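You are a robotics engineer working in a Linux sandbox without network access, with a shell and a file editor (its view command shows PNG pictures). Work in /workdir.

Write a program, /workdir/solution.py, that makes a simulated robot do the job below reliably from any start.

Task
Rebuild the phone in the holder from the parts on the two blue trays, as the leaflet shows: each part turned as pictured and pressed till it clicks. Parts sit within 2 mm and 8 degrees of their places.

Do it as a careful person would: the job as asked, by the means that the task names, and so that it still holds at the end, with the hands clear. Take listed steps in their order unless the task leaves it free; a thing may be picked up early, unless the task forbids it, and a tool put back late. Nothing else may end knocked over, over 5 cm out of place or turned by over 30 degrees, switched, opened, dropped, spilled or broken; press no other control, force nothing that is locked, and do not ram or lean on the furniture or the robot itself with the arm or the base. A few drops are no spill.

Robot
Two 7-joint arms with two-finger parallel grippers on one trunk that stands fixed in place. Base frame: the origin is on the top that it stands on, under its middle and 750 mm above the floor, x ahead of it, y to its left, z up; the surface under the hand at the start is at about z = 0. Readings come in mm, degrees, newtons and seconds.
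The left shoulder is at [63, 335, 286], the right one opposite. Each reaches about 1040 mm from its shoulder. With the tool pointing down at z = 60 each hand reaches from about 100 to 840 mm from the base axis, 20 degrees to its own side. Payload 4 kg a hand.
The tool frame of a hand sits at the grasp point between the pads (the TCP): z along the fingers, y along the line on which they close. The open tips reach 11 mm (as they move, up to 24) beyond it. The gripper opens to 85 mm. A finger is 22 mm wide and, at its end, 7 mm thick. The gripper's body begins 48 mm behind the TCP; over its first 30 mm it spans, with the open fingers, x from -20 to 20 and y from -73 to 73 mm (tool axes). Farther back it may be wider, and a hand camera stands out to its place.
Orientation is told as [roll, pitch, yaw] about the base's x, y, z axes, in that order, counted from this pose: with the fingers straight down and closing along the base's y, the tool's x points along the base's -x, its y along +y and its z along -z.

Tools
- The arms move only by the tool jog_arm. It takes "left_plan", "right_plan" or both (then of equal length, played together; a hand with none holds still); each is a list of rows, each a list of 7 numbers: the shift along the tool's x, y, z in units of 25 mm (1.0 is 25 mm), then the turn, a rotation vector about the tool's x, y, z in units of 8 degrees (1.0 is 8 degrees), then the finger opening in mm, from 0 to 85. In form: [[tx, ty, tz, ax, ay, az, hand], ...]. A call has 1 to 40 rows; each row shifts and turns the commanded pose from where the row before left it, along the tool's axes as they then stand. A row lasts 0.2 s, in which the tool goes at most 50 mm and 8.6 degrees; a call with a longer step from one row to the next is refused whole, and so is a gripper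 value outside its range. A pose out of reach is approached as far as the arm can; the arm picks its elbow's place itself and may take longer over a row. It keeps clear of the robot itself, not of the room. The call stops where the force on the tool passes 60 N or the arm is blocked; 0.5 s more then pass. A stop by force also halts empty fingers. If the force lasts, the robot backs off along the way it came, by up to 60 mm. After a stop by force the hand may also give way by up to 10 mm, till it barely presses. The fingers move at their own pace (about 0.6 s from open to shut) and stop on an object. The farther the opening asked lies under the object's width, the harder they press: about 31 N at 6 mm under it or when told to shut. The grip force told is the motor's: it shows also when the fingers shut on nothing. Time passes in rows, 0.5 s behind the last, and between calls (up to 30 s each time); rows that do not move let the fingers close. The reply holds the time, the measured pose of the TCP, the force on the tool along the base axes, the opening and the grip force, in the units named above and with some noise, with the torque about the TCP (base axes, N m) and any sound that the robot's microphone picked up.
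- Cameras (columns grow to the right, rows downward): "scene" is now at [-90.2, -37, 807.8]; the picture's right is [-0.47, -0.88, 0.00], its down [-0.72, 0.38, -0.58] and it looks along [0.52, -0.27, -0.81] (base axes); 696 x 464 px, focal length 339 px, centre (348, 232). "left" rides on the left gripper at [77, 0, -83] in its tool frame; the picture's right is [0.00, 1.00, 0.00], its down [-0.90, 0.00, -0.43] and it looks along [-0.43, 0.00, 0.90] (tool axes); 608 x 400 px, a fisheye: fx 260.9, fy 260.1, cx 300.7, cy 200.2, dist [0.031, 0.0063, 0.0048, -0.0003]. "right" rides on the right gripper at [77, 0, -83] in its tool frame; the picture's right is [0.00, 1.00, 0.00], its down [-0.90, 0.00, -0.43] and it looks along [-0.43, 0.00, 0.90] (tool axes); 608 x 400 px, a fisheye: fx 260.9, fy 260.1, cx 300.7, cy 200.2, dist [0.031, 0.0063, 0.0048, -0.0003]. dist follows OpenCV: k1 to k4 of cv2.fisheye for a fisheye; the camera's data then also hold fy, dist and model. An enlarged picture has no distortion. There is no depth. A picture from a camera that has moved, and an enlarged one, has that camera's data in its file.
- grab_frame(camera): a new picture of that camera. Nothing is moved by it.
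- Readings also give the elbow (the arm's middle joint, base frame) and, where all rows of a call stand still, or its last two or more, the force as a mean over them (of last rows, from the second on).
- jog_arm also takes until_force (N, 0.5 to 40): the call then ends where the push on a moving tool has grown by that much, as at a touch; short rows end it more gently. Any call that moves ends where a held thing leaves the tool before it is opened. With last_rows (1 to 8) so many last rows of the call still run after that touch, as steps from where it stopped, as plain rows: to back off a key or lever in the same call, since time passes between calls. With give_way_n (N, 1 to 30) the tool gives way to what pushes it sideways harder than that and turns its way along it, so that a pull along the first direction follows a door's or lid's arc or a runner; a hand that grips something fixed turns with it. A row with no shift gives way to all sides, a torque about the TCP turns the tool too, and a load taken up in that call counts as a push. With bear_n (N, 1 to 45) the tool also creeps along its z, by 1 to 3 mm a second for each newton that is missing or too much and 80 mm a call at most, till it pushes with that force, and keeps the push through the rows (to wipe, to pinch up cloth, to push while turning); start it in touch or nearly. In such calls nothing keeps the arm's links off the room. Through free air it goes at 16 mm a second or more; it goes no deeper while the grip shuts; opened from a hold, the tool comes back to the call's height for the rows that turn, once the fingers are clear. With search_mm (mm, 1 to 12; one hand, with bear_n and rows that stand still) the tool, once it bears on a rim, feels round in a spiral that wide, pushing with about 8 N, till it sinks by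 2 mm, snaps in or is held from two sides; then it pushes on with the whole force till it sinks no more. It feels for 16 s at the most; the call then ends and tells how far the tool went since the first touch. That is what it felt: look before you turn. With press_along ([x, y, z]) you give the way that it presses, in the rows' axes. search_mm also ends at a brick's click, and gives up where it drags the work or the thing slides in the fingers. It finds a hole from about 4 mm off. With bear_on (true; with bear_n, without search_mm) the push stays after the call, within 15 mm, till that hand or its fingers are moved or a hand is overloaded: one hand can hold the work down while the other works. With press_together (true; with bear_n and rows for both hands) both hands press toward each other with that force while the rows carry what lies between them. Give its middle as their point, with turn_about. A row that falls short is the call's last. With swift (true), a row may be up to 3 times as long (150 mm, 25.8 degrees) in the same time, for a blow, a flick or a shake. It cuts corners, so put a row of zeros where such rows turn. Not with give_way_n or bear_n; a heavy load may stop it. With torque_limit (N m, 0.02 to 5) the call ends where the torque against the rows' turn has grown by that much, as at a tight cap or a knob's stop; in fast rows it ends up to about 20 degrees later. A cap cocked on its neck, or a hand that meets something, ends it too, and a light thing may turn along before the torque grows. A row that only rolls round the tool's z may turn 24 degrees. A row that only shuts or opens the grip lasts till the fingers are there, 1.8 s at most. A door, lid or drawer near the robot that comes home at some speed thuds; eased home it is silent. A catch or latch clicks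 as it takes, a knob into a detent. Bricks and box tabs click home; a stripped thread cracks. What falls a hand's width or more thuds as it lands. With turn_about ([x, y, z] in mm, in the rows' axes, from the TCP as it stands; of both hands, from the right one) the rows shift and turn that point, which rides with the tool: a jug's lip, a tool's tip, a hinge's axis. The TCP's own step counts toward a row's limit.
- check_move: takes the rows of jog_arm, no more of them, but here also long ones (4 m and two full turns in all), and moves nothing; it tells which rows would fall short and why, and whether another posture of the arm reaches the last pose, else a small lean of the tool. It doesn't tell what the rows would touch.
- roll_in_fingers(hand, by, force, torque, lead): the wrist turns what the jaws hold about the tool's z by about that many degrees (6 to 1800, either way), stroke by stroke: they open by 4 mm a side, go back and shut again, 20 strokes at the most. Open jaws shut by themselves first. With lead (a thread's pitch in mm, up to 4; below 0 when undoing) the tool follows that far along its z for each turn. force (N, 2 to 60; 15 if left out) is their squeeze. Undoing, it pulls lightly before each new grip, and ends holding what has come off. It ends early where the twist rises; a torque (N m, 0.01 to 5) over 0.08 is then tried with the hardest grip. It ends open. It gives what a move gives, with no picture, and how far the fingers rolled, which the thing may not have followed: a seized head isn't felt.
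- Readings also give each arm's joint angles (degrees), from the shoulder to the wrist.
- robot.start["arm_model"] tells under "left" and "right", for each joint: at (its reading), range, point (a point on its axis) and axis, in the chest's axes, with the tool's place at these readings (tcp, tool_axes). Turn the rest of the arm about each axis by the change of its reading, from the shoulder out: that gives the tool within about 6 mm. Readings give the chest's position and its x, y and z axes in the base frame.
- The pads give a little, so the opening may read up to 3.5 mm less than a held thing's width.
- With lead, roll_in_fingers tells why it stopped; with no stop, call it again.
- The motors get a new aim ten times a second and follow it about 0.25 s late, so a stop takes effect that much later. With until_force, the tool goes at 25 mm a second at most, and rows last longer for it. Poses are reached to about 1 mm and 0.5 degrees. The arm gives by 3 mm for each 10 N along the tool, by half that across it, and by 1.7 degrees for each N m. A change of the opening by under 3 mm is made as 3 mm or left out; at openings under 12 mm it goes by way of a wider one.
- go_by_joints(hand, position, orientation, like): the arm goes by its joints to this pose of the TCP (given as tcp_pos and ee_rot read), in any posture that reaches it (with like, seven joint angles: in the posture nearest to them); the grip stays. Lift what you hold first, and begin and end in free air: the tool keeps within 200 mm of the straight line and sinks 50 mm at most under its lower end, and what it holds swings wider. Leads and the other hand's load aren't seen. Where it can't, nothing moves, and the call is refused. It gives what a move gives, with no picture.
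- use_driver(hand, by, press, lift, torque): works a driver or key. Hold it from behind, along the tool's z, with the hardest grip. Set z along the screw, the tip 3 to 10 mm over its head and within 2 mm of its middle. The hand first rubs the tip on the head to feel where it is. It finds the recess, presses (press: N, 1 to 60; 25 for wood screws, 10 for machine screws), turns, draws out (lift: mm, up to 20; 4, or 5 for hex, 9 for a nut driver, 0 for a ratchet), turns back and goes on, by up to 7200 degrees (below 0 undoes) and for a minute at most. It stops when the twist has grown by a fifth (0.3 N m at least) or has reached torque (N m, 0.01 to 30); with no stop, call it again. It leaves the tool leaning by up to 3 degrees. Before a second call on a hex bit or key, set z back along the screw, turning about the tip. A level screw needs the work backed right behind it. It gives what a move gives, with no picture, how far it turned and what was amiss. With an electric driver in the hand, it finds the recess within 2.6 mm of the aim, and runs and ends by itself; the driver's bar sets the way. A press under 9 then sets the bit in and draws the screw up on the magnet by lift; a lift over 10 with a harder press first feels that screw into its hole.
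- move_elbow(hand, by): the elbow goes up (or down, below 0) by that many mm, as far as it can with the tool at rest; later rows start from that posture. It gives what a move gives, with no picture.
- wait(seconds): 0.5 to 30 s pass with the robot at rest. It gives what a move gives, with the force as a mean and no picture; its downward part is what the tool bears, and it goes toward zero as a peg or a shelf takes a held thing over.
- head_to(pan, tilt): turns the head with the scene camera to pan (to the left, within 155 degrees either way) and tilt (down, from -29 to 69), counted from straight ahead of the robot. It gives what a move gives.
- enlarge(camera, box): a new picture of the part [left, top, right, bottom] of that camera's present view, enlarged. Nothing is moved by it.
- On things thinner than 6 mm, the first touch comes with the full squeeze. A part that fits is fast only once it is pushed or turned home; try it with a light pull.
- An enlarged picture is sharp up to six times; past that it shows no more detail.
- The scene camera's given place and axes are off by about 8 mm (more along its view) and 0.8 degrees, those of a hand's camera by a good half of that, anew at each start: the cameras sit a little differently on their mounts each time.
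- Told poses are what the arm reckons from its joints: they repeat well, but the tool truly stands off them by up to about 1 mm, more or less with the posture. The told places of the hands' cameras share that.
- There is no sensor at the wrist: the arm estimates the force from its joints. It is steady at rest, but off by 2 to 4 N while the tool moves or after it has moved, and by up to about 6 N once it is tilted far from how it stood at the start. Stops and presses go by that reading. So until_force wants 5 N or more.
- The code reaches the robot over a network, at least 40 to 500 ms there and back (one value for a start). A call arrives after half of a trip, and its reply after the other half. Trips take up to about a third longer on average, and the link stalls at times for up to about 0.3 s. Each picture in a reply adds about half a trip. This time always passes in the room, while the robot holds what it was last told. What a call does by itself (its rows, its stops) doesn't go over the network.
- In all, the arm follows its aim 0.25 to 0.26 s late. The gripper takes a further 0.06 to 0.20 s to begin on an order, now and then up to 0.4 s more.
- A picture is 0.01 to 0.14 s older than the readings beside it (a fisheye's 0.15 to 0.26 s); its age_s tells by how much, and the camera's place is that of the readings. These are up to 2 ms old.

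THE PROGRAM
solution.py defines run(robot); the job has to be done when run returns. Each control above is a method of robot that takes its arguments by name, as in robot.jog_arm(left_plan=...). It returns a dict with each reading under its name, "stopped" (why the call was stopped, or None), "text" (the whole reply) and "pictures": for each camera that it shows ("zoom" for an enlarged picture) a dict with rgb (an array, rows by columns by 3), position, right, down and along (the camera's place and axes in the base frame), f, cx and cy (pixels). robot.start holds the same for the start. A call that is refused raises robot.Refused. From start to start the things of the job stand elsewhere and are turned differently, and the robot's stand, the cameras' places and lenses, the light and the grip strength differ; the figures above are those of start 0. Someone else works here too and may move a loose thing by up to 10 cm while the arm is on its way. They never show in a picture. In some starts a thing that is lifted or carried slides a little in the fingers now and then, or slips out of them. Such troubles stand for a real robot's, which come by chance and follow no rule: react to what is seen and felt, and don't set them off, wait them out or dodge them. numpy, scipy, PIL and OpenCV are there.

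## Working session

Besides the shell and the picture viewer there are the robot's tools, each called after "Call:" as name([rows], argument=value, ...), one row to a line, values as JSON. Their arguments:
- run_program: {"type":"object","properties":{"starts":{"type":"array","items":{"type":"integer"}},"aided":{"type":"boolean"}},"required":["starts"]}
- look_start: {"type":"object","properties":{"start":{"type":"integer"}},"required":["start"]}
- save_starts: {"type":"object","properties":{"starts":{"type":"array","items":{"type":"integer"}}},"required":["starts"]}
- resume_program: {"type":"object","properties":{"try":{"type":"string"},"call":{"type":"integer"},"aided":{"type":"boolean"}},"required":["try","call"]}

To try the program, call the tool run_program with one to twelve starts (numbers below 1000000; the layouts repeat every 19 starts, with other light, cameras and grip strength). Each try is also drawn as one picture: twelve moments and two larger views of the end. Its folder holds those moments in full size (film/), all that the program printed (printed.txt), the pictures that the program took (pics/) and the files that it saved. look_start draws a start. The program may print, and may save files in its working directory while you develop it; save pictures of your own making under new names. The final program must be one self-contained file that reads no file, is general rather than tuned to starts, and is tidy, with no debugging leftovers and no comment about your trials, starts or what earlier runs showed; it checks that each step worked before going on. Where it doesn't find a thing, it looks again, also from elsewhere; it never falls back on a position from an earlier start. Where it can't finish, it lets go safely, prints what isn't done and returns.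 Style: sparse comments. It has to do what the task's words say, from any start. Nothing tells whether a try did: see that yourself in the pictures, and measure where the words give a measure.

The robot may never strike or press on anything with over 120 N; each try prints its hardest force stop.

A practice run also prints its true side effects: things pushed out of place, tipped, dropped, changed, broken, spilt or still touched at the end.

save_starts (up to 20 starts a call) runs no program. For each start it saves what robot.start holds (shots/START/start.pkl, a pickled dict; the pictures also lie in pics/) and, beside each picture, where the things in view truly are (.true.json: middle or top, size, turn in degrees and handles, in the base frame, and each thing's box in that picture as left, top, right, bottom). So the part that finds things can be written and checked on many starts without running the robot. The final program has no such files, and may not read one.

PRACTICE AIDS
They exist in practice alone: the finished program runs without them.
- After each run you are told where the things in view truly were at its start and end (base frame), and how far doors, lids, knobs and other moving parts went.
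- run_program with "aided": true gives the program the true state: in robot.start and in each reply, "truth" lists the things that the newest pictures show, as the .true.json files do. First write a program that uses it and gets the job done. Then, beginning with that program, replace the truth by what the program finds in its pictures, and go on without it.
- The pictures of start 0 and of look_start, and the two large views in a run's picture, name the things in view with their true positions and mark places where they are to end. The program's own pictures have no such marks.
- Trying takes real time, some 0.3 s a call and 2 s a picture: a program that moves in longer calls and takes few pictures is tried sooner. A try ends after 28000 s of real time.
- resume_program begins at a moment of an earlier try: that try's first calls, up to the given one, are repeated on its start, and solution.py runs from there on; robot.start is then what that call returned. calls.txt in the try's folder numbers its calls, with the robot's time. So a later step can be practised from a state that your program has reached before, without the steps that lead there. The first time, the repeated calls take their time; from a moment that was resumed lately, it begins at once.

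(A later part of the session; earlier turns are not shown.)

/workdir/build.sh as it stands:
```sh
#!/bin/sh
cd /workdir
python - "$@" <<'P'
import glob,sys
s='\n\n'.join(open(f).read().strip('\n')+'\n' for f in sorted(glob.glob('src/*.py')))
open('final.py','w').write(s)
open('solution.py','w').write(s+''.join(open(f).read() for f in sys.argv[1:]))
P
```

```bash
cd /workdir && cat src/c_vision.py src/d_arm.py
```

```text
# Seeing

class View:
    """A picture with its camera, corrected for the error of the camera's mount."""

    def __init__(self, picture, mount=np.zeros(6)):
        self.rgb = picture["rgb"]
        axes = square_up(np.array([picture["right"], picture["down"], picture["along"]]).T)
        self.told = pose(picture["position"], axes)
        self.camera = nudged(self.told, mount)
        self.focal = np.array([picture["f"], picture.get("fy", picture["f"])])
        self.centre = np.array([picture["cx"], picture["cy"]]) - 0.5
        self.dist = picture["dist"] if picture.get("model") == "fisheye" else None
        self.size = np.array(self.rgb.shape[1::-1])
        self.tone = cv2.GaussianBlur(np.sqrt(self.rgb.astype(np.float32) + 6), (0, 0), 0.9)

    def project(self, points, camera=None):
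        p = apply(inverse(self.camera if camera is None else camera), points)
        if self.dist is None:
            return p[..., :2] / np.maximum(p[..., 2:], 1) * self.focal + self.centre
        radius = np.maximum(np.linalg.norm(p[..., :2], axis=-1, keepdims=True), 1e-9)
        angle = np.arctan2(radius, p[..., 2:])
        bent = angle * (1 + sum(k * angle ** (2 * i + 2) for i, k in enumerate(self.dist)))
        return p[..., :2] / radius * bent * self.focal + self.centre

    def inside(self, pixels, margin=1):
        return ((pixels >= margin) & (pixels <= self.size - 1 - margin)).all(-1)

    def scale(self, point):
        return self.focal[0] / max(apply(inverse(self.camera), point)[2], 1)

    @staticmethod
    def sample(image, pixels):
        pixels = pixels.astype(np.float32)
        return cv2.remap(image, pixels[..., 0], pixels[..., 1], cv2.INTER_LINEAR, borderMode=cv2.BORDER_REPLICATE)

    def redness(self, place, x, y, z, radius):
        dx, dy = np.meshgrid(*[np.linspace(-radius, radius, 9)] * 2)
        pixels = self.project(apply(place, np.dstack([x + dx, y + dy, z + 0 * dx])))
        colour = self.sample(self.rgb, pixels).mean((0, 1)) + 5
        return colour[0] / colour.sum()

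    def plan(self, image, middle, reach, cell):
        """The picture laid on the level plane through middle: columns along x, rows along y."""
        steps = np.arange(-int(reach / cell), int(reach / cell) + 1) * cell
        x, y = np.meshgrid(middle[0] + steps, middle[1] + steps)
        points = np.dstack([x, y, np.full_like(x, middle[2])])
        pixels = self.project(points)
        blur = 0.4 * cell * self.scale(middle)
        image = cv2.GaussianBlur(image, (0, 0), blur) if blur > 0.6 else image
        return self.sample(image, pixels), self.inside(pixels), points


class Shape:
    """Points round the outlines of a thing's slabs."""

    def __init__(self, slabs, spacing=0.8):
        self.slabs = np.array(slabs, float)
        rows = []
        for index, (x, y, w, h, corner, low, high, fillet) in enumerate(self.slabs):
            core = np.array([w / 2 - corner, h / 2 - corner])
            for quarter, signs in enumerate(((1, 1), (-1, 1), (-1, -1), (1, -1))):
                normal = np.round([np.cos(quarter * np.pi / 2), np.sin(quarter * np.pi / 2)])
                half = core[1 - quarter % 2] - (0 if corner else 0.3)
                count = int(round(2 * half / spacing)) if half > 0.4 else 0
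                for along in (np.arange(count) + 0.5) / max(count, 1) * 2 * half - half:
                    point = normal * [w / 2, h / 2] + along * normal[::-1]
                    rows.append([x + point[0], y + point[1], *normal, low, high, fillet, index])
                count = int(round(corner * np.pi / 2 / spacing))
                for angle in (quarter + (np.arange(count) + 0.5) / max(count, 1)) * np.pi / 2:
                    normal = np.array([np.cos(angle), np.sin(angle)])
                    point = core * signs + corner * normal
                    rows.append([x + point[0], y + point[1], *normal, low, high, fillet, index])
        rows = np.array(rows)
        self.xy, self.normal, self.low, self.high, self.fillet = rows[:, :2], rows[:, 2:4], *rows[:, 4:7].T
        self.slab = rows[:, 7].astype(int)
        self.solids = self.slabs[self.slabs[:, 6] - self.slabs[:, 5] > 0.3]
        self.radius = np.linalg.norm(self.xy, axis=1).max()

    def silhouette(self, eye):
        """Far sides show their rounded upper edge, near sides their lower one."""
        outward = ((eye[:2] - self.xy) * self.normal).sum(1)
        upward = eye[2] - self.high
        length = np.hypot(outward, upward)
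        far = outward < 0
        inset = np.where(far, self.fillet * (1 - upward / length), 0)
        z = np.where(far, self.high - self.fillet * (1 + outward / length), self.low)
        return np.c_[self.xy - inset[:, None] * self.normal, z]

    def hides(self, points, eye, grow=0.0, own=None):
        """Which points lie behind one of the solid slabs; own names the slab that each point is on."""
        hidden = np.zeros(len(points), bool)
        for index, (x, y, w, h, corner, low, high, fillet) in enumerate(self.slabs):
            if high - low > 0.3:
                half = np.array([w, h]) / 2 + grow - 0.2 * corner
                ends = np.array([[*([x, y] - half), low], [*([x, y] + half), high + grow - 0.3 * fillet]])
                with np.errstate(divide="ignore", invalid="ignore"):
                    hits = (ends[:, None] - points) / (eye - points)
                behind = hits.min(0).max(1).clip(1e-3) < hits.max(0).min(1)
                hidden |= behind if own is None else behind & (own != index)
        return hidden


class Edges:
    """The brightness and colour steps across a shape's outlines in one view."""

    def __init__(self, view, shape, place, reach, screens=()):
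        eye = view.camera[:3, 3]
        own_eye = apply(inverse(place), eye)
        points = shape.silhouette(own_eye)
        seen = ~shape.hides(points, own_eye, -0.05, shape.slab)
        for screen, screen_place, grow in screens:
            back = inverse(screen_place)
            seen &= ~screen.hides(apply(back @ place, points), apply(back, eye), grow)
        pixels = view.project(apply(place, points))
        seen &= view.inside(pixels, 4)
        self.view, self.points, self.pixels, self.slab = view, points[seen], pixels[seen], shape.slab[seen]
        self.scale = view.scale(place[:3, 3])
        self.count = int(seen.sum())
        if not self.count:
            return
        tangent = np.c_[-shape.normal[seen, 1], shape.normal[seen, 0], np.zeros(self.count)]
        along = view.project(apply(place, self.points + 0.1 * tangent)) - self.pixels
        along /= np.linalg.norm(along, axis=1, keepdims=True)
        self.across = along[:, ::-1] * [1, -1]
        self.span = int(reach * self.scale) + 3
        steps = np.arange(-self.span - 1, self.span + 2)
        grid = self.pixels[:, None] + steps[:, None] * self.across[:, None]
        side = max(1.0, 0.2 * self.scale)
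        profile = sum(view.sample(view.tone, grid + k * side * along[:, None]) for k in (-1, 0, 1)) / 3
        self.step = np.linalg.norm(profile[:, 2:] - profile[:, :-2], axis=2) / 2

    def shift(self, place, camera=None):
        """How far each point moves across its outline, in pixels."""
        return ((self.view.project(apply(place, self.points), camera) - self.pixels) * self.across).sum(1)

    def slope(self, place):
        here = self.shift(place)
        return np.array([self.shift(nudged(place, 0.01 * unit)) - here for unit in np.eye(6)]).T / 0.01

    def nearest(self, expected, window):
        """The best step near each expected offset, and how clear it is."""
        step = self.step
        offsets = np.arange(1, step.shape[1] - 1) - self.span
        peak = (step[:, 1:-1] >= step[:, :-2]) & (step[:, 1:-1] > step[:, 2:])
        closeness = np.exp(-0.5 * ((offsets - expected[:, None]) / window) ** 2)
        best = np.argmax(peak * np.sqrt(step[:, 1:-1]) * closeness, axis=1)
        rows = np.arange(self.count)
        a, b, c = step[rows, best], step[rows, best + 1], step[rows, best + 2]
        found = offsets[best] + np.clip((a - c) / np.minimum(2 * (a - 2 * b + c), -1e-6), -0.5, 0.5)
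        return found, peak[rows, best] * b ** 2 / (b ** 2 + FAINT ** 2)


@dataclass
class Sighting:
    place: np.ndarray
    share: float
    count: int


def share(sighting):
    return sighting.share


def vote(edge_sets, shape, place, reach, swing):
    """The shift and turn in the thing's own plane that puts most of its outline on steps."""
    cell = max(0.2, 1.2 / max(e.scale for e in edge_sets), reach / 12)
    shifts = np.arange(-int(reach / cell), int(reach / cell) + 1) * cell
    angle = np.degrees(cell / shape.radius)
    turns = np.arange(-int(swing / angle), int(swing / angle) + 1) * angle
    grid = np.stack(np.meshgrid(shifts, shifts, turns), -1).reshape(-1, 3)
    score = np.zeros(len(grid))
    for e in edge_sets:
        some = slice(None, None, 1 + e.count // 300)
        strength = e.step[some] / (e.step[some] + 2 * FAINT)
        strength = cv2.GaussianBlur(strength, (0, 1), max(0.5, 0.4 * cell * e.scale))
        strength -= 0.7 * cv2.GaussianBlur(strength, (0, 1), max(3, 2 * cell * e.scale))
        index = np.rint(grid @ e.slope(place)[some][:, [0, 1, 5]].T).astype(int) + e.span
        score += strength[np.arange(len(strength)), index.clip(0, 2 * e.span)].sum(1) * some.step
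    x, y, yaw = grid[np.argmax(score)]
    return nudged(place, [x, y, 0, 0, 0, yaw])


def fit(views, shape, guess, doubt, reach=0.0, swing=0.0, screens=()):
    """Refines a pose. doubt is the spread allowed round the guess along and about each of its axes."""
    def edges(at, width):
        return [e for e in (Edges(v, shape, at, width, screens) for v in views) if e.count]

    place = guess
    while reach > 0.4:
        sets = edges(place, 1.5 * reach + np.radians(swing) * shape.radius)
        if sets:
            place = vote(sets, shape, place, reach, swing)
        reach, swing = (reach / 4, swing / 3) if reach > 2 else (0, 0)
    for window in (0.5, 0.3, 0.2):
        sets = edges(place, 2 * window)
        if not sets:
            return Sighting(place, 0.0, 0)
        for _ in range(4):
            matrix = np.diag(1 / np.square(doubt))
            pull = -matrix @ difference(guess, place)
            agreement = []
            for e in sets:
                width = max(window * e.scale, 5 * window)
                here = e.shift(place)
                found, clear = e.nearest(here, width)
                miss = found - here
                agreement.append(clear * np.clip(1 - (miss / (1.5 * width)) ** 2, 0, 1) ** 2)
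                slope = e.slope(place)
                weight = agreement[-1] / (EDGE_NOISE * max(e.scale, 5)) ** 2
                matrix += slope.T * weight @ slope
                pull += slope.T @ (weight * miss)
            place = nudged(place, np.linalg.solve(matrix, pull))
    agreement = np.concatenate(agreement)
    return Sighting(place, float(agreement.mean()), len(agreement))


def candidates(view, shape, middle, reach, yaws, count=4, coarsest=2.0):
    """Level poses within reach of middle where the picture's edges run as the shape's do."""
    cell = float(np.clip(shape.radius / 18, 0.8 / view.scale(middle), coarsest))
    top = float(np.median(shape.high))
    image, valid, points = view.plan(view.tone, middle + [0, 0, top], reach + shape.radius + 4 * cell, cell)
    gx, gy = (cv2.Sobel(image, cv2.CV_32F, *order, scale=1 / 8) for order in ((1, 0), (0, 1)))
    xx, yy, xy = (gx * gx).sum(2), (gy * gy).sum(2), (gx * gy).sum(2)
    power = xx + yy
    valid = cv2.erode(valid.astype(np.uint8), np.ones((5, 5)))
    field = np.dstack([xx - yy, 2 * xy]) * (valid / (power + cv2.blur(power, (7, 7)) + FAINT ** 2))[..., None]
    field = cv2.GaussianBlur(field.astype(np.float32), (0, 0), 0.6)
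    half = int(shape.radius / cell) + 3
    eye = view.camera[:3, 3] - middle
    best = np.full(np.array(field.shape[:2]) - 2 * half, -1.0)
    best_yaw = np.zeros_like(best)
    for yaw in yaws:
        axes = turn([0, 0, yaw])
        outline = shape.silhouette(eye @ axes) @ axes.T
        flat = outline[:, :2] - (outline[:, 2:] - top) * eye[:2] / (eye[2] - top)
        column, row = (np.rint(flat / cell).astype(int) + half).clip(0, 2 * half).T
        normal = shape.normal @ axes[:2, :2].T
        template = np.zeros((2 * half + 1, 2 * half + 1, 2), np.float32)
        template[row, column] = np.c_[normal[:, 0] ** 2 - normal[:, 1] ** 2, 2 * normal[:, 0] * normal[:, 1]]
        score = cv2.matchTemplate(field, template, cv2.TM_CCORR) / np.count_nonzero(template.any(2))
        best_yaw[score > best] = yaw
        best = np.maximum(best, score)
    found = []
    for _ in range(count):
        row, column = np.unravel_index(np.argmax(best), best.shape)
        x, y, _ = points[row + half, column + half]
        found.append((float(best[row, column]), pose((x, y, middle[2]), yaw=best_yaw[row, column])))
        cv2.circle(best, (int(column), int(row)), half // 2, -1, -1)
    return found


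# Moving

DOWN = np.diag([-1.0, 1.0, -1.0])
PAD = 11.0
ROOM = 118.0
MAST = np.linspace([-20, 0, 0], [-50, 0, 800], 16)
SPARE = np.array([8, 8, 8, 1.2, 8, 8, 8])


class Trouble(Exception):
    pass


def tip_length(opening):
    """The fingertips swing on an arc, so their reach beyond the TCP changes with the opening."""
    return np.sqrt(57.5 ** 2 - (opening / 2 - 5.5) ** 2) - 33.1


def tool_at(tips, opening):
    return tips @ pose((0, 0, -tip_length(opening)))


class Chain:
    """An arm's kinematics, from the robot's own model."""

    def __init__(self, start, side):
        model = start["arm_model"][side]
        chest = pose(start["chest position"], square_up(np.array(start["chest axes"]).T))
        self.at = np.array(model["at"])
        self.limits = np.array(model["range"]).T
        self.points = apply(chest, model["point"])
        self.axes = np.array(model["axis"]) @ chest[:3, :3].T
        self.axes /= np.linalg.norm(self.axes, axis=1, keepdims=True)
        self.tool = chest @ pose(model["tcp"], square_up(np.array(model["tool_axes"]).T))
        self.shoulder = self.points[1]

    def forward(self, joints):
        carried, points, axes = np.eye(4), [], []
        for point, axis, change in zip(self.points, self.axes, joints - self.at):
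            points.append(apply(carried, point))
            axes.append(carried[:3, :3] @ axis)
            spin = turn(axis * change)
            carried = carried @ pose(point - spin @ point, spin)
        return carried @ self.tool, np.array(points), np.array(axes)

    def follow(self, joints, target, free=np.ones(7), rounds=3):
        """The nearest joint angles for the target, or None."""
        for _ in range(rounds + 1):
            tool, points, axes = self.forward(joints)
            spin = cv2.Rodrigues(target[:3, :3] @ tool[:3, :3].T)[0].ravel()
            miss = np.r_[(target[:3, 3] - tool[:3, 3]) / 300, spin]
            if np.abs(miss).max() < 2e-3:
                return joints
            jacobian = np.c_[np.cross(axes, tool[:3, 3] - points) / 300, axes].T * free
            step = np.degrees(jacobian.T @ np.linalg.solve(jacobian @ jacobian.T + 1e-5 * np.eye(6), miss))
            joints = joints + step * min(1, 30 / np.abs(step).max())
        return None

    def posture(self, target):
        """Joint angles with the elbow straight up, or None."""
        joints = np.array([0.0, 35, 0, 100, 0, 45, 0])
        wrist, elbow = apply(target, [0, 0, -300]) - self.shoulder, self.forward(joints)[1][3] - self.shoulder
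        joints[0] = wrapped(bearing(wrist) - bearing(elbow)) * self.axes[0, 2]
        joints[6] = difference(self.forward(joints)[0], target)[5]
        joints = self.follow(joints, target, np.array([1, 1, 0, 1, 1, 1, 1]), 20)
        return None if joints is None else wrapped(joints)

    def allows(self, joints):
        return joints is not None and (joints > self.limits[0] + 8).all() and (joints < self.limits[1] - SPARE).all()

    def skeleton(self, joints):
        tool, points, _ = self.forward(joints)
        corners = [points[1] * [1, 1, 0], points[1], points[3], points[5], apply(tool, [0, 0, -60])]
        return np.vstack([np.linspace(a, b, 8) for a, b in zip(corners, corners[1:])] + [apply(tool, [55, 0, -90])])

    def staging(self, place):
        """A pose well above this one, where the arm is free to turn."""
        x, y, _ = place[:3, 3] - self.shoulder
        radius = np.hypot(x, y)
        xy = self.shoulder[:2] + np.array([x, y]) * np.clip(radius, 250, 640) / radius
        return pose((*xy, max(place[2, 3], 170)), place[:3, :3])

    def between(self, a, b, step=45, swing=8):
        """Poses along the way from a to b, bent round the shoulder."""
        ends = [p[:3, 3] - self.shoulder for p in (a, b)]
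        first, last = (np.array([np.hypot(*end[:2]), bearing(end), end[2]]) for end in ends)
        spin = difference(a, b)[3:]
        length = np.linalg.norm((last - first) * [1, np.radians(max(first[0], last[0])), 1])
        count = max(1, int(np.ceil(max(length / step, np.linalg.norm(spin) / swing))))
        poses = []
        for t in np.arange(1, count + 1) / count:
            radius, angle, height = first + t * (last - first)
            poses.append(pose(self.shoulder + turn([0, 0, angle]) @ [radius, 0, height], a[:3, :3] @ turn(t * spin)))
        return poses


class Arm:
    def __init__(self, robot, side):
        self.robot, self.side = robot, side
        self.outward = 1 if side == "left" else -1
        self.chain = Chain(robot.start, side)
        self.reply = robot.start
        self.opening = 85.0
        self.aim = self.lookout = self.rest = self.tcp
        self.neighbour = None
        self.lag = np.zeros(3)
        self.mount = np.zeros(6)
        self.whole = View(robot.grab_frame(camera=side)["pictures"][side])
        self.told_mount = inverse(self.tcp) @ self.whole.told

    def reading(self, name):
        return np.array(self.reply[f"{self.side}_{name}"], float)

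    @property
    def tcp(self):
        axes = Rotation.from_euler("xyz", self.reading("ee_rot"), degrees=True).as_matrix()
        return pose(self.reading("tcp_pos"), axes @ DOWN)

    @property
    def tips(self):
        return self.tcp @ pose((0, 0, tip_length(self.width)))

    @property
    def width(self):
        return float(self.reading("gripper_width"))

    @property
    def screen(self):
        return Shape(fingers(self.width), 30), self.tips @ pose(axes=DOWN), 0.8

    def reaches(self, targets, joints=None):
        """Whether the arm gets through the targets, clear of the other arm and with its elbow over the work."""
        here, joints = (self.aim, self.reading("joint angles")) if joints is None else (targets[0], joints)
        lane = max(self.outward * self.chain.shoulder[1], self.outward * self.rest[1, 3]) + 15
        for target in targets:
            if np.linalg.norm(difference(here, target)[3:]) > 135:
                return False
            for step in self.chain.between(here, target, 70, 15):
                joints = self.chain.follow(joints, step)
                if not self.chain.allows(joints):
                    return False
                skeleton = self.chain.skeleton(joints)
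                if (self.outward * skeleton[:20, 1]).max() > lane or cdist(skeleton, self.neighbour).min() < ROOM:
                    return False
            here = target
        return True

    def play(self, poses, **options):
        """Runs through the poses, one a row, and tells why it stopped, if it did."""
        for first in range(0, len(poses), 40):
            path = [self.aim] + poses[first:first + 40]
            rows = [[*map(float, difference(a, b) / np.repeat([25, 8], 3)), float(self.opening)]
                    for a, b in zip(path, path[1:])]
            self.reply = self.robot.jog_arm(**{f"{self.side}_plan": rows}, **options)
            self.aim = path[-1]
            if self.reply["stopped"]:
                return self.reply["stopped"]
        return None

    def go(self, *targets, step=45, swing=8):
        poses = [self.aim]
        for target in targets:
            poses += self.chain.between(poses[-1], pose(self.lag) @ target, step, swing)
        stopped = self.play(poses[1:] + poses[-1:])
        if stopped:
            self.aim, self.lag = self.tcp, np.zeros(3)
            raise Trouble(f"the {self.side} arm was stopped ({stopped})")
        behind = self.aim[:3, 3] - self.tcp[:3, 3] - self.lag
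        if np.linalg.norm(behind) > 6:
            raise Trouble(f"the {self.side} arm fell short of its aim")
        self.lag += 0.15 * np.clip(behind, -1.5, 1.5)

    def settle(self, target, leeway, tries=12):
        """Each move ends a little off, so hop back until the readings are within leeway, in the tool's axes."""
        self.go(target)
        for attempt in range(tries):
            if (np.abs(difference(target, self.tcp)[:3]) <= np.array(leeway) * (1 + attempt / tries)).all():
                return
            self.go(raised(target, 2.5), target)

    def swing_to(self, target):
        turned = Rotation.from_matrix(target[:3, :3] @ DOWN).as_euler("xyz", degrees=True)
        self.reply = self.robot.go_by_joints(hand=self.side, position=target[:3, 3].tolist(),
                                             orientation=turned.tolist(), like=self.chain.posture(target).tolist())
        self.aim, self.lag = self.tcp, np.zeros(3)
        if self.reply["stopped"]:
            raise Trouble(f"the {self.side} arm was stopped ({self.reply['stopped']})")

    def travel(self, targets):
        """Goes to the first target, changing posture on the way if the later ones need that."""
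        high = [self.chain.staging(targets[0])] if self.aim[2, 3] > 150 else []
        if self.reaches(high + targets):
            return self.go(*high, targets[0])
        self.go(self.chain.staging(self.aim))
        self.swing_to(self.chain.staging(targets[0]))
        self.go(targets[0])

    def retire(self, place):
        if np.linalg.norm(self.aim[:3, 3] - place[:3, 3]) > 10:
            if self.aim[2, 3] < 150:
                self.go(at_height(self.aim, max(self.aim[2, 3], 70)), self.chain.staging(self.aim))
            if self.reaches([place]):
                return self.go(place)
            self.swing_to(place)

    def grip(self, opening):
        self.opening = float(np.clip(opening, 0, 85))
        self.play([self.aim] * 2)

    def lower(self, depth, force, briskly=0.0):
        """Goes straight down until the push has grown by force; tells whether it did."""
        top = self.aim
        drops = np.r_[np.arange(briskly, 0, -4)[::-1], np.arange(max(briskly, 0) + 1, depth + 1)]
        stopped = self.play([raised(top, -drop) for drop in drops], until_force=force)
        if stopped:
            self.aim = at_height(top, self.tcp[2, 3] + self.lag[2])
        return bool(stopped)

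    def look(self, point, reach):
        """An enlarged picture of all within reach of point."""
        whole, camera = self.whole, nudged(self.tcp @ self.told_mount, self.mount)
        middle = whole.project(point, camera)
        half = np.clip(whole.focal[0] * np.arctan(reach / np.linalg.norm(point - camera[:3, 3])), 50, 195)
        middle = np.clip(middle, half, whole.size - half)
        box = np.rint(np.r_[middle - half, middle + half]).astype(int).tolist()
        return View(self.robot.enlarge(camera=self.side, box=box)["pictures"]["zoom"], self.mount)

    def calibrate(self):
        """Finds how the camera sits on its mount from where it sees the open fingers."""
        self.grip(85)
        self.mount, pads = np.zeros(6), Shape(PADS, 0.5)
        frame = self.tcp @ pose((0, 0, tip_length(85)), np.roll(np.eye(3), 1, axis=0))
        view = self.look(frame[:3, 3], 68)
        view.camera = inverse(frame) @ view.told
        guesses = [candidates(view, pads, np.array([0, 0, z]), 25, [0], 1, 0.5)[0] for z in np.arange(-15, 15, 0.75)]
        guesses.sort(key=lambda guess: -guess[0])
        seen = max((fit([view], pads, place, [5, 5, 5, 0.4, 0.4, 0.4], 1) for _, place in guesses[:4]), key=share)
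        self.mount = difference(view.camera, inverse(seen.place) @ view.camera)
        return seen.share > 0.72
```

```bash
cd /workdir && cat src/e_job.py dev.py lg.py
```

```text
# The job

CARRY = 31.0
GAP = 3.5
LEANS = (0, *(way * lean for lean in (2, 4, 6, 9, 12, 15, 18, 21, 25) for way in (1, -1)))


@dataclass
class Grasp:
    arm: Arm
    part: Part
    tips: np.ndarray    # the middle between the fingertips, in the part's frame
    width: float
    lean: float

    @property
    def sag(self):
        """How far the lean puts the fingertips' low edge under their middle."""
        return PAD * abs(np.sin(np.radians(self.lean)))

    def on(self, place, opening=None):
        return tool_at(levelled(place) @ self.tips, self.width if opening is None else opening)

    def over(self, place):
        """From here the camera sees the place past the fingers."""
        return self.on(levelled(place, max(place[2, 3], FOOT) + 42 + self.sag))

    def pressing(self, point):
        """The shut fingers' lowest edge on the point."""
        edge = np.clip(self.lean / 3, -1, 1) * (PAD - 2)
        return tool_at(point @ pose(axes=self.tips[:3, :3]) @ pose((edge, 0, 0)), 0)


class Job:
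    def __init__(self, robot):
        self.robot = robot
        self.arms = [Arm(robot, "left"), Arm(robot, "right")]
        self.frame = Shape(HOLDER + RIBS)
        self.phone = None
        self.todo, self.done = parts_in_order(), []
        self.grasp = None

    def seat(self, part):
        return self.phone @ pose(part.seat)

    # Finding things

    def prepare(self):
        holder = self.spot_holder()
        self.spread(holder)
        for arm in self.arms:
            for shift in (0, 40, 80):
                arm.go(pose((shift, 0, 0)) @ arm.lookout)
                if arm.calibrate():
                    break
            else:
                raise Trouble(f"the {arm.side} camera doesn't see its fingers")
        self.phone = self.find_phone(holder)
        self.survey(self.trays())

    def spread(self, holder):
        """Puts the hands to rest on both sides of the work, where their cameras overlook it."""
        for arm, other, aside in zip(self.arms, self.arms[::-1], (500, -330)):
            arm.lookout = pose((325, holder[1, 3] + aside, 330), turn([0, 0, 180]) @ DOWN)
            arm.rest = pose((170, 0, 70)) @ arm.lookout
            other.neighbour = np.vstack([arm.chain.skeleton(arm.chain.posture(arm.rest)), MAST])
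            arm.swing_to(arm.lookout)

    def spot_holder(self):
        shape, view = Shape(HOLDER, 1.5), View(self.robot.start["pictures"]["scene"])
        for pan in (0, -35, 35, None):
            score, place = candidates(view, shape, np.array([300.0, 0, 0]), 550, np.arange(0, 180, 5), 1)[0]
            if score > 0.34 or pan is None:
                return place
            self.robot.head_to(pan=pan, tilt=60)
            view = View(self.robot.grab_frame(camera="scene")["pictures"]["scene"])

    def find_phone(self, holder):
        view = self.arms[1].look(holder[:3, 3] + [0, 0, FLOOR], 120)
        _, place = candidates(view, Shape(HOLDER, 1.5), holder[:3, 3], 45, np.arange(0, 180, 3), 1)[0]
        seen = max((fit([view], self.frame, place @ pose(yaw=flip), [5, 5, 2, 0.3, 0.3, 3], 3, 3)
                    for flip in (0, 180)), key=share)
        if seen.share < 0.5:
            raise Trouble("the phone's frame isn't in the holder")
        return levelled(seen.place)

    def nearer_arm(self, spot):
        return min(self.arms, key=lambda arm: abs(arm.rest[1, 3] - spot[1]))

    def trays(self):
        """The middles of the blue patches on both sides of the holder."""
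        spots = []
        for arm in self.arms:
            view = View(self.robot.grab_frame(camera=arm.side)["pictures"][arm.side], arm.mount)
            image, valid, points = view.plan(view.rgb, self.phone[:3, 3] + [0, 0, 5], 450, 4)
            red, green, blue = np.moveaxis(image.astype(float) + 1, 2, 0)
            mask = valid & (blue > 1.5 * red) & (green > 1.25 * red) & (blue > green) & (blue > 50)
            count, labels = cv2.connectedComponents(cv2.morphologyEx(mask.astype(np.uint8), cv2.MORPH_CLOSE, np.ones((5, 5))))
            patches = [points[labels == k].mean(0) for k in range(1, count) if (labels == k).sum() > 500]
            patches = [p for p in patches if arm.outward * (p[1] - self.phone[1, 3]) > 0]
            spots += sorted(patches, key=lambda p: np.linalg.norm(p - self.phone[:3, 3]))[:1]
        return [(self.nearer_arm(p + [0, 170 * np.sign(p[1] - self.phone[1, 3]), 0]), np.r_[p[:2], FOOT]) for p in spots]

    def sightings(self, view, part, middle, reach, count, screens=()):
        """The likeliest poses of the part round middle, each with how well it fits."""
        yaws = np.arange(0, part.period, 5) if part.period else [0]
        found = []
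        for score, place in candidates(view, part.shape, middle, reach, yaws, count):
            doubt = [5, 5, 1.5, 0.5, 0.5, 5 if part.period else 0.01]
            ways = [fit([view], part.shape, place @ pose(yaw=flip), doubt, 2.5, 4 if part.period else 0, screens)
                    for flip in ((0, 180) if part.name in MARKS else (0,))]
            seen = max(ways, key=lambda way: way.share + (
                6 * view.redness(way.place, *MARKS[part.name]) if part.name in MARKS else 0))
            found.append((score + seen.share / 3, seen))
        return found

    def survey(self, spots):
        """Shares out what is seen at the spots among the parts that are still to do."""
        offers = []
        for arm, spot in spots:
            view = arm.look(spot, 150)
            for part in self.todo:
                for merit, seen in self.sightings(view, part, spot, 130, 4):
                    misses = sum(np.linalg.norm(miss - seen.place[:2, 3]) < 10 for miss in part.misses)
                    offers.append((merit - 0.1 * misses, part, levelled(seen.place)))
        taken = {}
        for merit, part, place in sorted(offers, key=lambda offer: -offer[0]):
            if part.name not in taken and not any(
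                    covers(part, place, at) or covers(other, at, place) for other, at in taken.values()):
                taken[part.name] = part, place
        guides = [place for part, place in taken.values() if part.period == 360]
        for part, place in taken.values():
            like = part.place
            if like is None:
                like = min(guides, key=lambda guide: np.linalg.norm(guide[:2, 3] - place[:2, 3]), default=self.phone)
            part.place = turned_like(place, like, part.period)

    def watch_phone(self, view, screens, reach):
        screens = screens + [(part.shape, self.seat(part), 0.5) for part in self.done]
        seen = fit([view], self.frame, self.phone, [3, 3, 3, 0.4, 0.4, 1], reach, 1.5 * (reach > 2), screens)
        if seen.share < 0.35:
            raise Trouble("the phone isn't seen where it was")
        self.phone = seen.place

    def locate(self, part):
        """Looks closely at where the part was; tells whether it is there."""
        self.plan(part)
        arm = self.grasp.arm
        view = arm.look(apply(part.place, [0, 0, part.top]), max(55, part.shape.radius + 25))
        found = self.sightings(view, part, part.place[:3, 3], 22, 2, [arm.screen])
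        seen = max(found, key=lambda pair: pair[0])[1]
        if seen.share < 0.5:
            part.misses.append(part.place[:2, 3])
            return False
        part.place = turned_like(seen.place, part.place, part.period)
        if np.linalg.norm(difference(self.seat(part), part.place)[:2]) < 6:
            self.watch_phone(view, [arm.screen, (part.shape, part.place, 1.0)], 2)
            guess = on_level(part.place, view.camera[:3, 3], self.seat(part)[2, 3] + PROUD / 2)
            part.place = fit([view], part.shape, guess, [2, 2, 0.5, 3, 3, 3 if part.period else 0.01],
                             screens=[arm.screen]).place
        return True

    # Handling a part

    def way(self, part, grasp):
        here, seat = part.place, self.seat(part)
        return [grasp.over(here), grasp.on(raised(here, -3)), grasp.on(at_height(here, CARRY)),
                grasp.on(at_height(seat, CARRY)), grasp.on(seat), grasp.over(seat),
                grasp.pressing(seat @ pose((*part.button, 0)))]

    def plan(self, part):
        """Chooses the arm and the grasp, and brings the hand over the part."""
        options = [(-1, self.grasp)] if self.grasp and self.grasp.part is part else []
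        for arm in self.arms:
            for rank, (axis, width, shift) in enumerate(part.grips):
                middle, closing = ((0, shift), 90) if axis == "x" else ((shift, 0), 0)
                for flip in (0, 180):
                    for lean in LEANS:
                        tips = pose((*middle, part.bite), turn([0, 0, closing + flip]) @ DOWN @ turn([0, lean, 0]))
                        grasp = Grasp(arm, part, tips, width, lean)
                        spin = abs(wrapped(yaw_of(grasp.on(part.place)) - yaw_of(arm.aim)))
                        idle = self.grasp is None or arm is not self.grasp.arm
                        options.append((abs(lean) + 4 * rank + 4 * idle + spin / 90, grasp))
        for _, grasp in sorted(options, key=lambda option: option[0]):
            arm, way = grasp.arm, self.way(part, grasp)
            start = arm.chain.staging(way[0])
            posture = arm.chain.posture(start)
            if arm.chain.allows(posture) and arm.reaches([start] + way, posture):
                break
        else:
            raise Trouble(f"neither arm can take the {part.name} to its place")
        for other in self.arms:
            if other is not arm:
                other.retire(other.rest)
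        self.grasp = grasp
        arm.opening = min(85.0, grasp.width + 2 * GAP)
        if np.linalg.norm(arm.aim[:2, 3] - way[0][:2, 3]) > 40:
            arm.go(at_height(arm.aim, max(arm.aim[2, 3], way[0][2, 3])))
        arm.travel(way)

    def take(self, part):
        """Grips the part; gives its pose in the tool's frame."""
        grasp, arm = self.grasp, self.grasp.arm
        astride = grasp.on(part.place, arm.opening)
        clear = part.top - part.bite + grasp.sag + 4
        arm.go(raised(astride, clear + 10), raised(astride, clear))
        if not arm.lower(clear + part.bite + 16, 6, clear + part.bite - 1):
            raise Trouble(f"nothing is under the {part.name}")
        ground = arm.tips[2, 3] - grasp.sag
        foot = ground + PEDESTAL if part.place[2, 3] > ground + PEDESTAL / 2 else part.place[2, 3]
        if ground > foot + part.top - 1:
            raise Trouble(f"the fingers don't get down beside the {part.name}")
        lift = max(0.0, ground + grasp.sag - foot - part.bite)
        arm.go(raised(grasp.on(at_height(part.place, foot), arm.opening), lift + 3))
        view = arm.look(apply(part.place, [0, 0, part.top]), part.shape.radius + 12)
        seen = fit([view], part.shape, levelled(part.place, foot), [3, 3, 0.2, 0.5, 0.5, 3 if part.period else 0.01],
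                   2.5, 3 if part.period else 0, [arm.screen])
        if seen.share < 0.4:
            raise Trouble(f"the {part.name} isn't between the fingers")
        part.place = levelled(seen.place, foot)
        arm.settle(raised(grasp.on(part.place), lift), (1.0, 0.4, 0.3))
        arm.grip(grasp.width - 4)
        if abs(arm.width - grasp.width) > 2 or arm.reading("gripper_force") < 5:
            raise Trouble(f"the fingers missed the {part.name}")
        held = inverse(arm.tcp) @ part.place
        held[1, 3] = 0
        return held

    def lay(self, part, held):
        """Carries the part low over the table and lets go of it in its place."""
        grasp, arm = self.grasp, self.grasp.arm
        upright = grasp.tips[:3, :3]
        doubt = [0.4, 0.4, 1.2, 3, 3, 2 if part.period else 0.01]

        def tool_for(height):
            goal = raised(self.seat(part), height)
            yaw = yaw_of(pose(axes=upright) @ held)
            axes = levelled(goal, None)[:3, :3] @ turn([0, 0, -yaw]) @ upright
            return pose(goal[:3, 3] - axes @ held[:3, 3], axes)

        try:
            arm.go(raised(arm.aim, max(3, CARRY - part.place[2, 3]) + grasp.sag), step=10)
            arm.go(tool_for(CARRY + grasp.sag - part.seat[2]), step=30)
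            gripped = held
            for reach in (7, 1.5):
                view = arm.look(apply(arm.tcp @ held, [0, 0, part.top]), max(50, part.shape.radius + 22))
                seen = fit([view], part.shape, arm.tcp @ gripped, doubt, 3, 4 if part.period else 0, [arm.screen])
                if seen.share < 0.3:
                    raise Trouble(f"the {part.name} isn't seen in the fingers")
                held = inverse(arm.tcp) @ seen.place
                self.watch_phone(view, [arm.screen, (part.shape, seen.place, 1.0)], reach)
                arm.go(tool_for(6.5 + grasp.sag))
            for leeway in np.linspace(0.3, 0.6, 8):
                if not arm.lower(12 + grasp.sag, 6):
                    raise Trouble(f"the {part.name} meets nothing at its place")
                if np.abs(difference(self.seat(part), arm.tcp @ held)[:2]).max() < leeway:
                    break
                arm.go(at_height(tool_for(0), arm.tcp[2, 3] + 2.5))
        finally:
            part.place = levelled(arm.tcp @ held)
        arm.grip(grasp.width + 4)
        arm.go(raised(arm.aim, 15), step=5)
        part.place = raised(self.seat(part), PROUD)

    def press(self, part):
        """Presses with the shut fingers, harder each time; tells whether it clicked."""
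        grasp, arm = self.grasp, self.grasp.arm
        above = grasp.pressing(levelled(self.seat(part)) @ pose((*part.button, part.top + PROUD + 3)))
        arm.grip(0)
        arm.go(raised(above, 10), above)
        clicked = False
        for force in (15, 24, 36):
            arm.lower(8 + force / 2, force)
            clicked = any(word in arm.reply["text"] for word in ("snap", "click"))
            if clicked:
                break
        arm.go(raised(above, 10))
        return clicked

    def install(self, part):
        clicked = False
        for _ in range(12):
            try:
                if part.place is None or not self.locate(part):
                    self.search(part)
                    continue
                off = difference(self.seat(part), part.place)
                turned = abs(wrapped(off[5], part.period)) if part.period else 0
                if np.linalg.norm(off[:2]) > 1.5 or turned > 5:
                    clicked = False
                    self.lay(part, self.take(part))
                elif clicked:
                    return
                else:
                    clicked = self.press(part)
            except Trouble as trouble:
                print(f"{part.name}: {trouble}; trying again")
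                self.let_go()
        raise Trouble(f"the {part.name} didn't click into its place")

    def search(self, part):
        for arm in self.arms:
            arm.retire(arm.lookout)
        self.survey(self.trays())

    def let_go(self):
        """Sets down what the hand may hold, and rises."""
        if self.grasp is None:
            return
        arm = self.grasp.arm
        if arm.opening > 0 and arm.reading("gripper_force") > 5:
            arm.lower(arm.tips[2, 3] + 3, 6)
            arm.grip(arm.width + 4)
        arm.go(at_height(arm.aim, max(arm.aim[2, 3], 80)), step=10)

    def work(self):
        self.prepare()
        while self.todo:
            self.install(self.todo[0])
            self.done.append(self.todo.pop(0))


def covers(part, place, other):
    return (np.abs(difference(place, other)[:2]) < np.abs(part.shape.xy).max(0)).all()


def turned_like(place, like, period):
    """Of the poses that look the same, the one that is turned most like the given one."""
    apart = wrapped(yaw_of(like) - yaw_of(place))
    return place @ pose(yaw=apart - wrapped(apart, period) if period else apart)


def on_level(place, eye, z):
    """The pose moved along the line of sight to that height."""
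    line = place[:3, 3] - eye
    return levelled(pose(line * (z - place[2, 3]) / line[2]) @ place)


def run(robot):
    job = Job(robot)
    try:
        job.work()
    except (Trouble, robot.Refused) as trouble:
        print(f"Stopped: {trouble}. Not fitted: {', '.join(part.name for part in job.todo)}.")
    else:
        print("The phone is rebuilt.")
    for arm in job.arms:
        arm.retire(arm.rest)


# ---- development hooks ----
import pickle, sys, time
np.set_printoptions(precision=2, suppress=True, linewidth=220)
LOG = {'views': [], 'fits': []}
STATE = {'part': '', 'job': None, 'n': 0}
def _who():
    f = sys._getframe(2)
    while f.f_code.co_name.startswith('<'): f = f.f_back
    return f.f_code.co_name
_look, _fit, _play, _install, _run, _plan = Arm.look, fit, Arm.play, Job.install, run, Job.plan
def look(self, point, reach):
    v = _look(self, point, reach); v.index = len(LOG['views'])
    LOG['views'].append(dict(tag=STATE['part'] + ' ' + _who(), side=self.side, mount=self.mount, tcp=self.tcp, width=self.width, told=v.told, focal=v.focal, centre=v.centre, jpg=cv2.imencode('.png', v.rgb)[1]))
    return v
def fit(views, shape, guess, doubt, reach=0.0, swing=0.0, screens=()):
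    s = _fit(views, shape, guess, doubt, reach, swing, screens); who = _who(); i = getattr(views[0], 'index', -1)
    if who != 'calibrate' and (who != 'sightings' or screens):
        LOG['fits'].append(dict(who=who, view=i, slabs=shape.slabs, guess=guess, doubt=doubt, reach=reach, swing=swing, screens=[(a.slabs, b, c) for a, b, c in screens], place=s.place, share=s.share))
        extra = ''
        if who == 'locate': extra = f" OFF {difference(STATE['job'].seat(STATE['job'].todo[0]), s.place)}"
        if who == 'sightings': print(f'   v{i} {who} at {s.place[:3,3]} yaw {yaw_of(s.place):.1f} share {s.share:.2f}')
        else: print(f'   v{i} {who} d {difference(guess, s.place)} z {s.place[2,3]:.2f} share {s.share:.2f} n {s.count}{extra}')
    return s
def play(self, poses, **o):
    st = _play(self, poses, **o); r = self.reply; f = sys._getframe(1); who = f.f_code.co_name; who2 = f.f_back.f_code.co_name
    extra = [l for l in r['text'].split('\n') if not l.startswith(('time', 'left', 'right', 'chest', 'head')) and 'as much as was asked' not in l]
    if who != 'go' or extra or st:
        print(f"{r['time']:.0f} {self.side[0]} {who2}.{who} tips {self.tips[:3,3]} F {self.reading('wrist_force')} w {self.width} {self.reading('gripper_force')} {'STOP' if st else ''} {extra or ''}")
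    return st
def plan(self, part):
    _plan(self, part); g = self.grasp
    key = (g.arm.side, g.lean, round(yaw_of(g.tips)), g.width, part.name)
    if key != STATE.get('key'): print('  grasp', key, g.arm.reading('joint angles').round())
    STATE['key'] = key
def install(self, part):
    STATE['part'], STATE['job'] = part.name, self
    if not self.done: print('mounts', [a.mount for a in self.arms], 'phone', self.phone[:3, 3], yaw_of(self.phone)); print({p.name: (p.place[:3, 3].round().tolist(), round(yaw_of(p.place))) for p in self.todo if p.place is not None})
    print('==', part.name); _install(self, part)
    STATE.setdefault('times', []).append(round(self.grasp.arm.reply['time']))
Arm.look, Arm.play, Job.install, Job.plan = look, play, install, plan
def run(robot):
    try: _run(robot)
    finally:
        pickle.dump(LOG, open('log.pkl', 'wb')); print('\n' * 30 + 'times', STATE.get('times'))
exec(open('mb.py').read()); exec(open('src/d_arm.py').read())
def logs(run):
    L=pickle.load(open(glob.glob(f'runs/{run}*')[0]+'/log.pkl','rb')); V=[]
    for d in L['views']:
        t=d['told']; v=View(dict(rgb=cv2.imdecode(d['jpg'],1),position=t[:3,3],right=t[:3,0],down=t[:3,1],along=t[:3,2],f=d['focal'][0],cx=d['centre'][0]+.5,cy=d['centre'][1]+.5),d['mount'])
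        v.tag,v.tcp,v.width,v.side,v.mount=d['tag'],d['tcp'],d['width'],d['side'],d['mount']; V.append(v)
    for f in L['fits']: f['scr']=[(Shape(a,30),b,c) for a,b,c in f['screens']]
    return V,L['fits']
def label(im,t): cv2.putText(im,t,(4,14),0,.45,(0,255,255),1,cv2.LINE_AA); return im
if __name__=='__main__' and len(sys.argv)>2 and sys.argv[0]=='lg.py':
    V,F=logs(sys.argv[1]); c=int(sys.argv[2]); s=1500//c; ims=[]
    for a in sys.argv[3:]:
        i=int(a.rstrip('pf')); v=V[i]; fs=[f for f in F if f['view']==i and (f['who']=='watch_phone')==a.endswith('f')]
        if fs and not a.endswith('p'):
            f=fs[-1] if fs[-1]['who']!='sightings' else max(fs,key=lambda f:f['share'])
            im=over(v,Shape(f['slabs'],.8),f['place'],s/608,f['scr']) if a.endswith('f') else draw(v,Shape(f['slabs'],.5),f['place'],f['scr'],out=s)
        else: im=np.ascontiguousarray((255*(cv2.resize(v.rgb[::-1,::-1,::-1],(s,s),interpolation=cv2.INTER_AREA)/255.)**.7).astype(np.uint8))
        ims.append(label(im,f'{i} {v.tag}'))
    mont(ims,c,'tmp/a.png')
```

```bash
cd /workdir && ./build.sh dev.py && python -c "import ast;ast.parse(open('solution.py').read())"
```

```text
(no output)
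```

Call:
run_program(starts=[11])

```text
start 11: the program ran to its end; ended at 422 s after 149 calls; force stops 0; side effects: none; picture: runs/019_start11/film.png
truly, at the start (base frame, mm): rear camera middle [345.0, 220.0, 16.0], turned -84.0 degrees; earpiece middle [352.0, 158.0, 15.0], turned -84.0 degrees; front camera middle [358.0, 98.0, 16.0], turned -84.0 degrees; main board middle [287.0, -196.0, 15.0], turned -93.0 degrees; shield can middle [289.0, 214.0, 14.0], turned -84.0 degrees; charging board middle [294.0, 152.0, 16.0], turned -84.0 degrees; loudspeaker middle [302.0, 92.0, 16.0], turned -84.0 degrees; sim reader middle [234.0, 208.0, 15.0], turned -84.0 degrees; vibration motor middle [240.0, 146.0, 15.0], turned -84.0 degrees; slim battery middle [289.0, -273.0, 16.0], turned -93.0 degrees; flex strip middle [199.0, -268.0, 15.0], turned -93.0 degrees; board cover middle [203.0, -191.0, 15.0], turned -93.0 degrees; port bracket middle [247.0, 86.0, 15.0], turned -84.0 degrees; teal back cover middle [241.0, -352.0, 16.0], turned -93.0 degrees; phone leaflet middle [548.0, -155.0, 133.0], turned -85.0 degrees; thumb nut middle [386.0, 296.0, 14.0], turned -90.0 degrees
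truly, at the end (base frame, mm): rear camera middle [345.0, 220.0, 16.0], turned -84.0 degrees; earpiece middle [354.0, -56.0, 21.0], turned -90.0 degrees; front camera middle [358.0, 98.0, 16.0], turned -84.0 degrees; main board middle [287.0, -196.0, 15.0], turned -93.0 degrees; shield can middle [289.0, 214.0, 14.0], turned -84.0 degrees; charging board middle [294.0, 152.0, 16.0], turned -84.0 degrees; loudspeaker middle [302.0, 92.0, 16.0], turned -84.0 degrees; sim reader middle [234.0, 208.0, 15.0], turned -84.0 degrees; slim battery middle [289.0, -273.0, 16.0], turned -93.0 degrees; flex strip middle [199.0, -268.0, 15.0], turned -93.0 degrees; board cover middle [203.0, -191.0, 15.0], turned -93.0 degrees; port bracket middle [247.0, 86.0, 15.0], turned -84.0 degrees; teal back cover middle [241.0, -352.0, 16.0], turned -93.0 degrees; press leaflet middle [556.0, 580.0, 133.0], turned -90.0 degrees; phone leaflet middle [548.0, -155.0, 133.0], turned -85.0 degrees; yellow buffer middle [386.0, 350.0, 12.0], turned -90.0 degrees
s at [352.21 -58.47  20.06] yaw 90.3 share 0.83
   v12 watch_phone d [-0.03  0.   -0.16 -0.28 -0.68 -0.09] z -0.55 share 0.63 n 1117
   v12 locate d [ 0.44 -0.02  0.58 -0.31 -0.86  0.11] z 18.46 share 0.59 n 134 OFF [ 2.45  0.    1.06 -0.58 -0.22  0.35]
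122 l take.lower tips [352.83 -58.88  19.45] F [ 0.7 -0.4  1.5] w 16.0 0.0 STOP 
   v13 take d [-1.29 -0.14 -0.01  0.03 -0.12 -0.41] z 18.46 share 0.78 n 134
126 l take.grip tips [354.   -58.48  21.99] F [0.2 2.1 1.2] w 4.7 0.0 STOP ['stopped in row 2 (left hand): the held thing left the tool; the commanded pose is now the measured one']
earpiece: the fingers missed the earpiece; trying again
   v14 sightings at [352.28 -60.14  20.78] yaw 90.1 share 0.70
   v14 sightings at [352.26 -58.28  19.98] yaw 90.0 share 0.83
   v14 watch_phone d [-0.04 -0.    0.13 -0.01 -0.05  0.04] z -0.42 share 0.64 n 1125
   v14 locate d [ 0.37 -0.01  0.6  -0.39 -0.18  0.17] z 18.60 share 0.58 n 134 OFF [ 2.46  0.02  1.07 -0.65  0.5   0.27]
133 l take.lower tips [353.94 -59.78  19.15] F [0.7 0.9 1.9] w 15.6 0.4 STOP 
   v15 take d [-1.15  0.19 -0.01 -0.04 -0.1  -0.47] z 18.59 share 0.80 n 134
145 l take.grip tips [353.24 -60.2   23.96] F [ 1.  -0.2  0.2] w 5.9 0.1 STOP ['heard: pop', 'stopped in row 1 (left hand): the held thing left the tool; the commanded pose is now the measured one']
earpiece: the fingers missed the earpiece; trying again
   v16 sightings at [354.34 -55.77  17.08] yaw 88.7 share 0.48
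   v16 sightings at [354.32 -72.83  17.86] yaw 89.8 share 0.35
   v19 sightings at [354.64 -55.34  16.5 ] yaw 89.5 share 0.49
   v19 sightings at [354.54 -73.6   19.95] yaw 90.2 share 0.40
   v22 sightings at [354.74 -55.18  16.63] yaw 89.0 share 0.47
   v22 sightings at [354.63 -73.24  19.87] yaw 89.9 share 0.39
   v25 sightings at [354.9  -55.35  16.45] yaw 89.9 share 0.49
   v25 sightings at [353.44 -69.14  17.27] yaw -1.2 share 0.44
   v28 sightings at [354.33 -56.23  17.67] yaw 89.6 share 0.45
   v28 sightings at [354.31 -73.68  19.67] yaw 89.1 share 0.42
earpiece: the left arm fell short of its aim; trying again
   v31 sightings at [354.26 -55.82  16.88] yaw 89.6 share 0.47
   v31 sightings at [354.49 -73.04  18.3 ] yaw 92.4 share 0.33
Stopped: the earpiece didn't click into its place. Not fitted: earpiece, front camera, rear camera, main board, shield can, charging board, loudspeaker, vibration motor, sim reader, slim battery, flex strip, port bracket, board cover, teal back cover.






























times None
```

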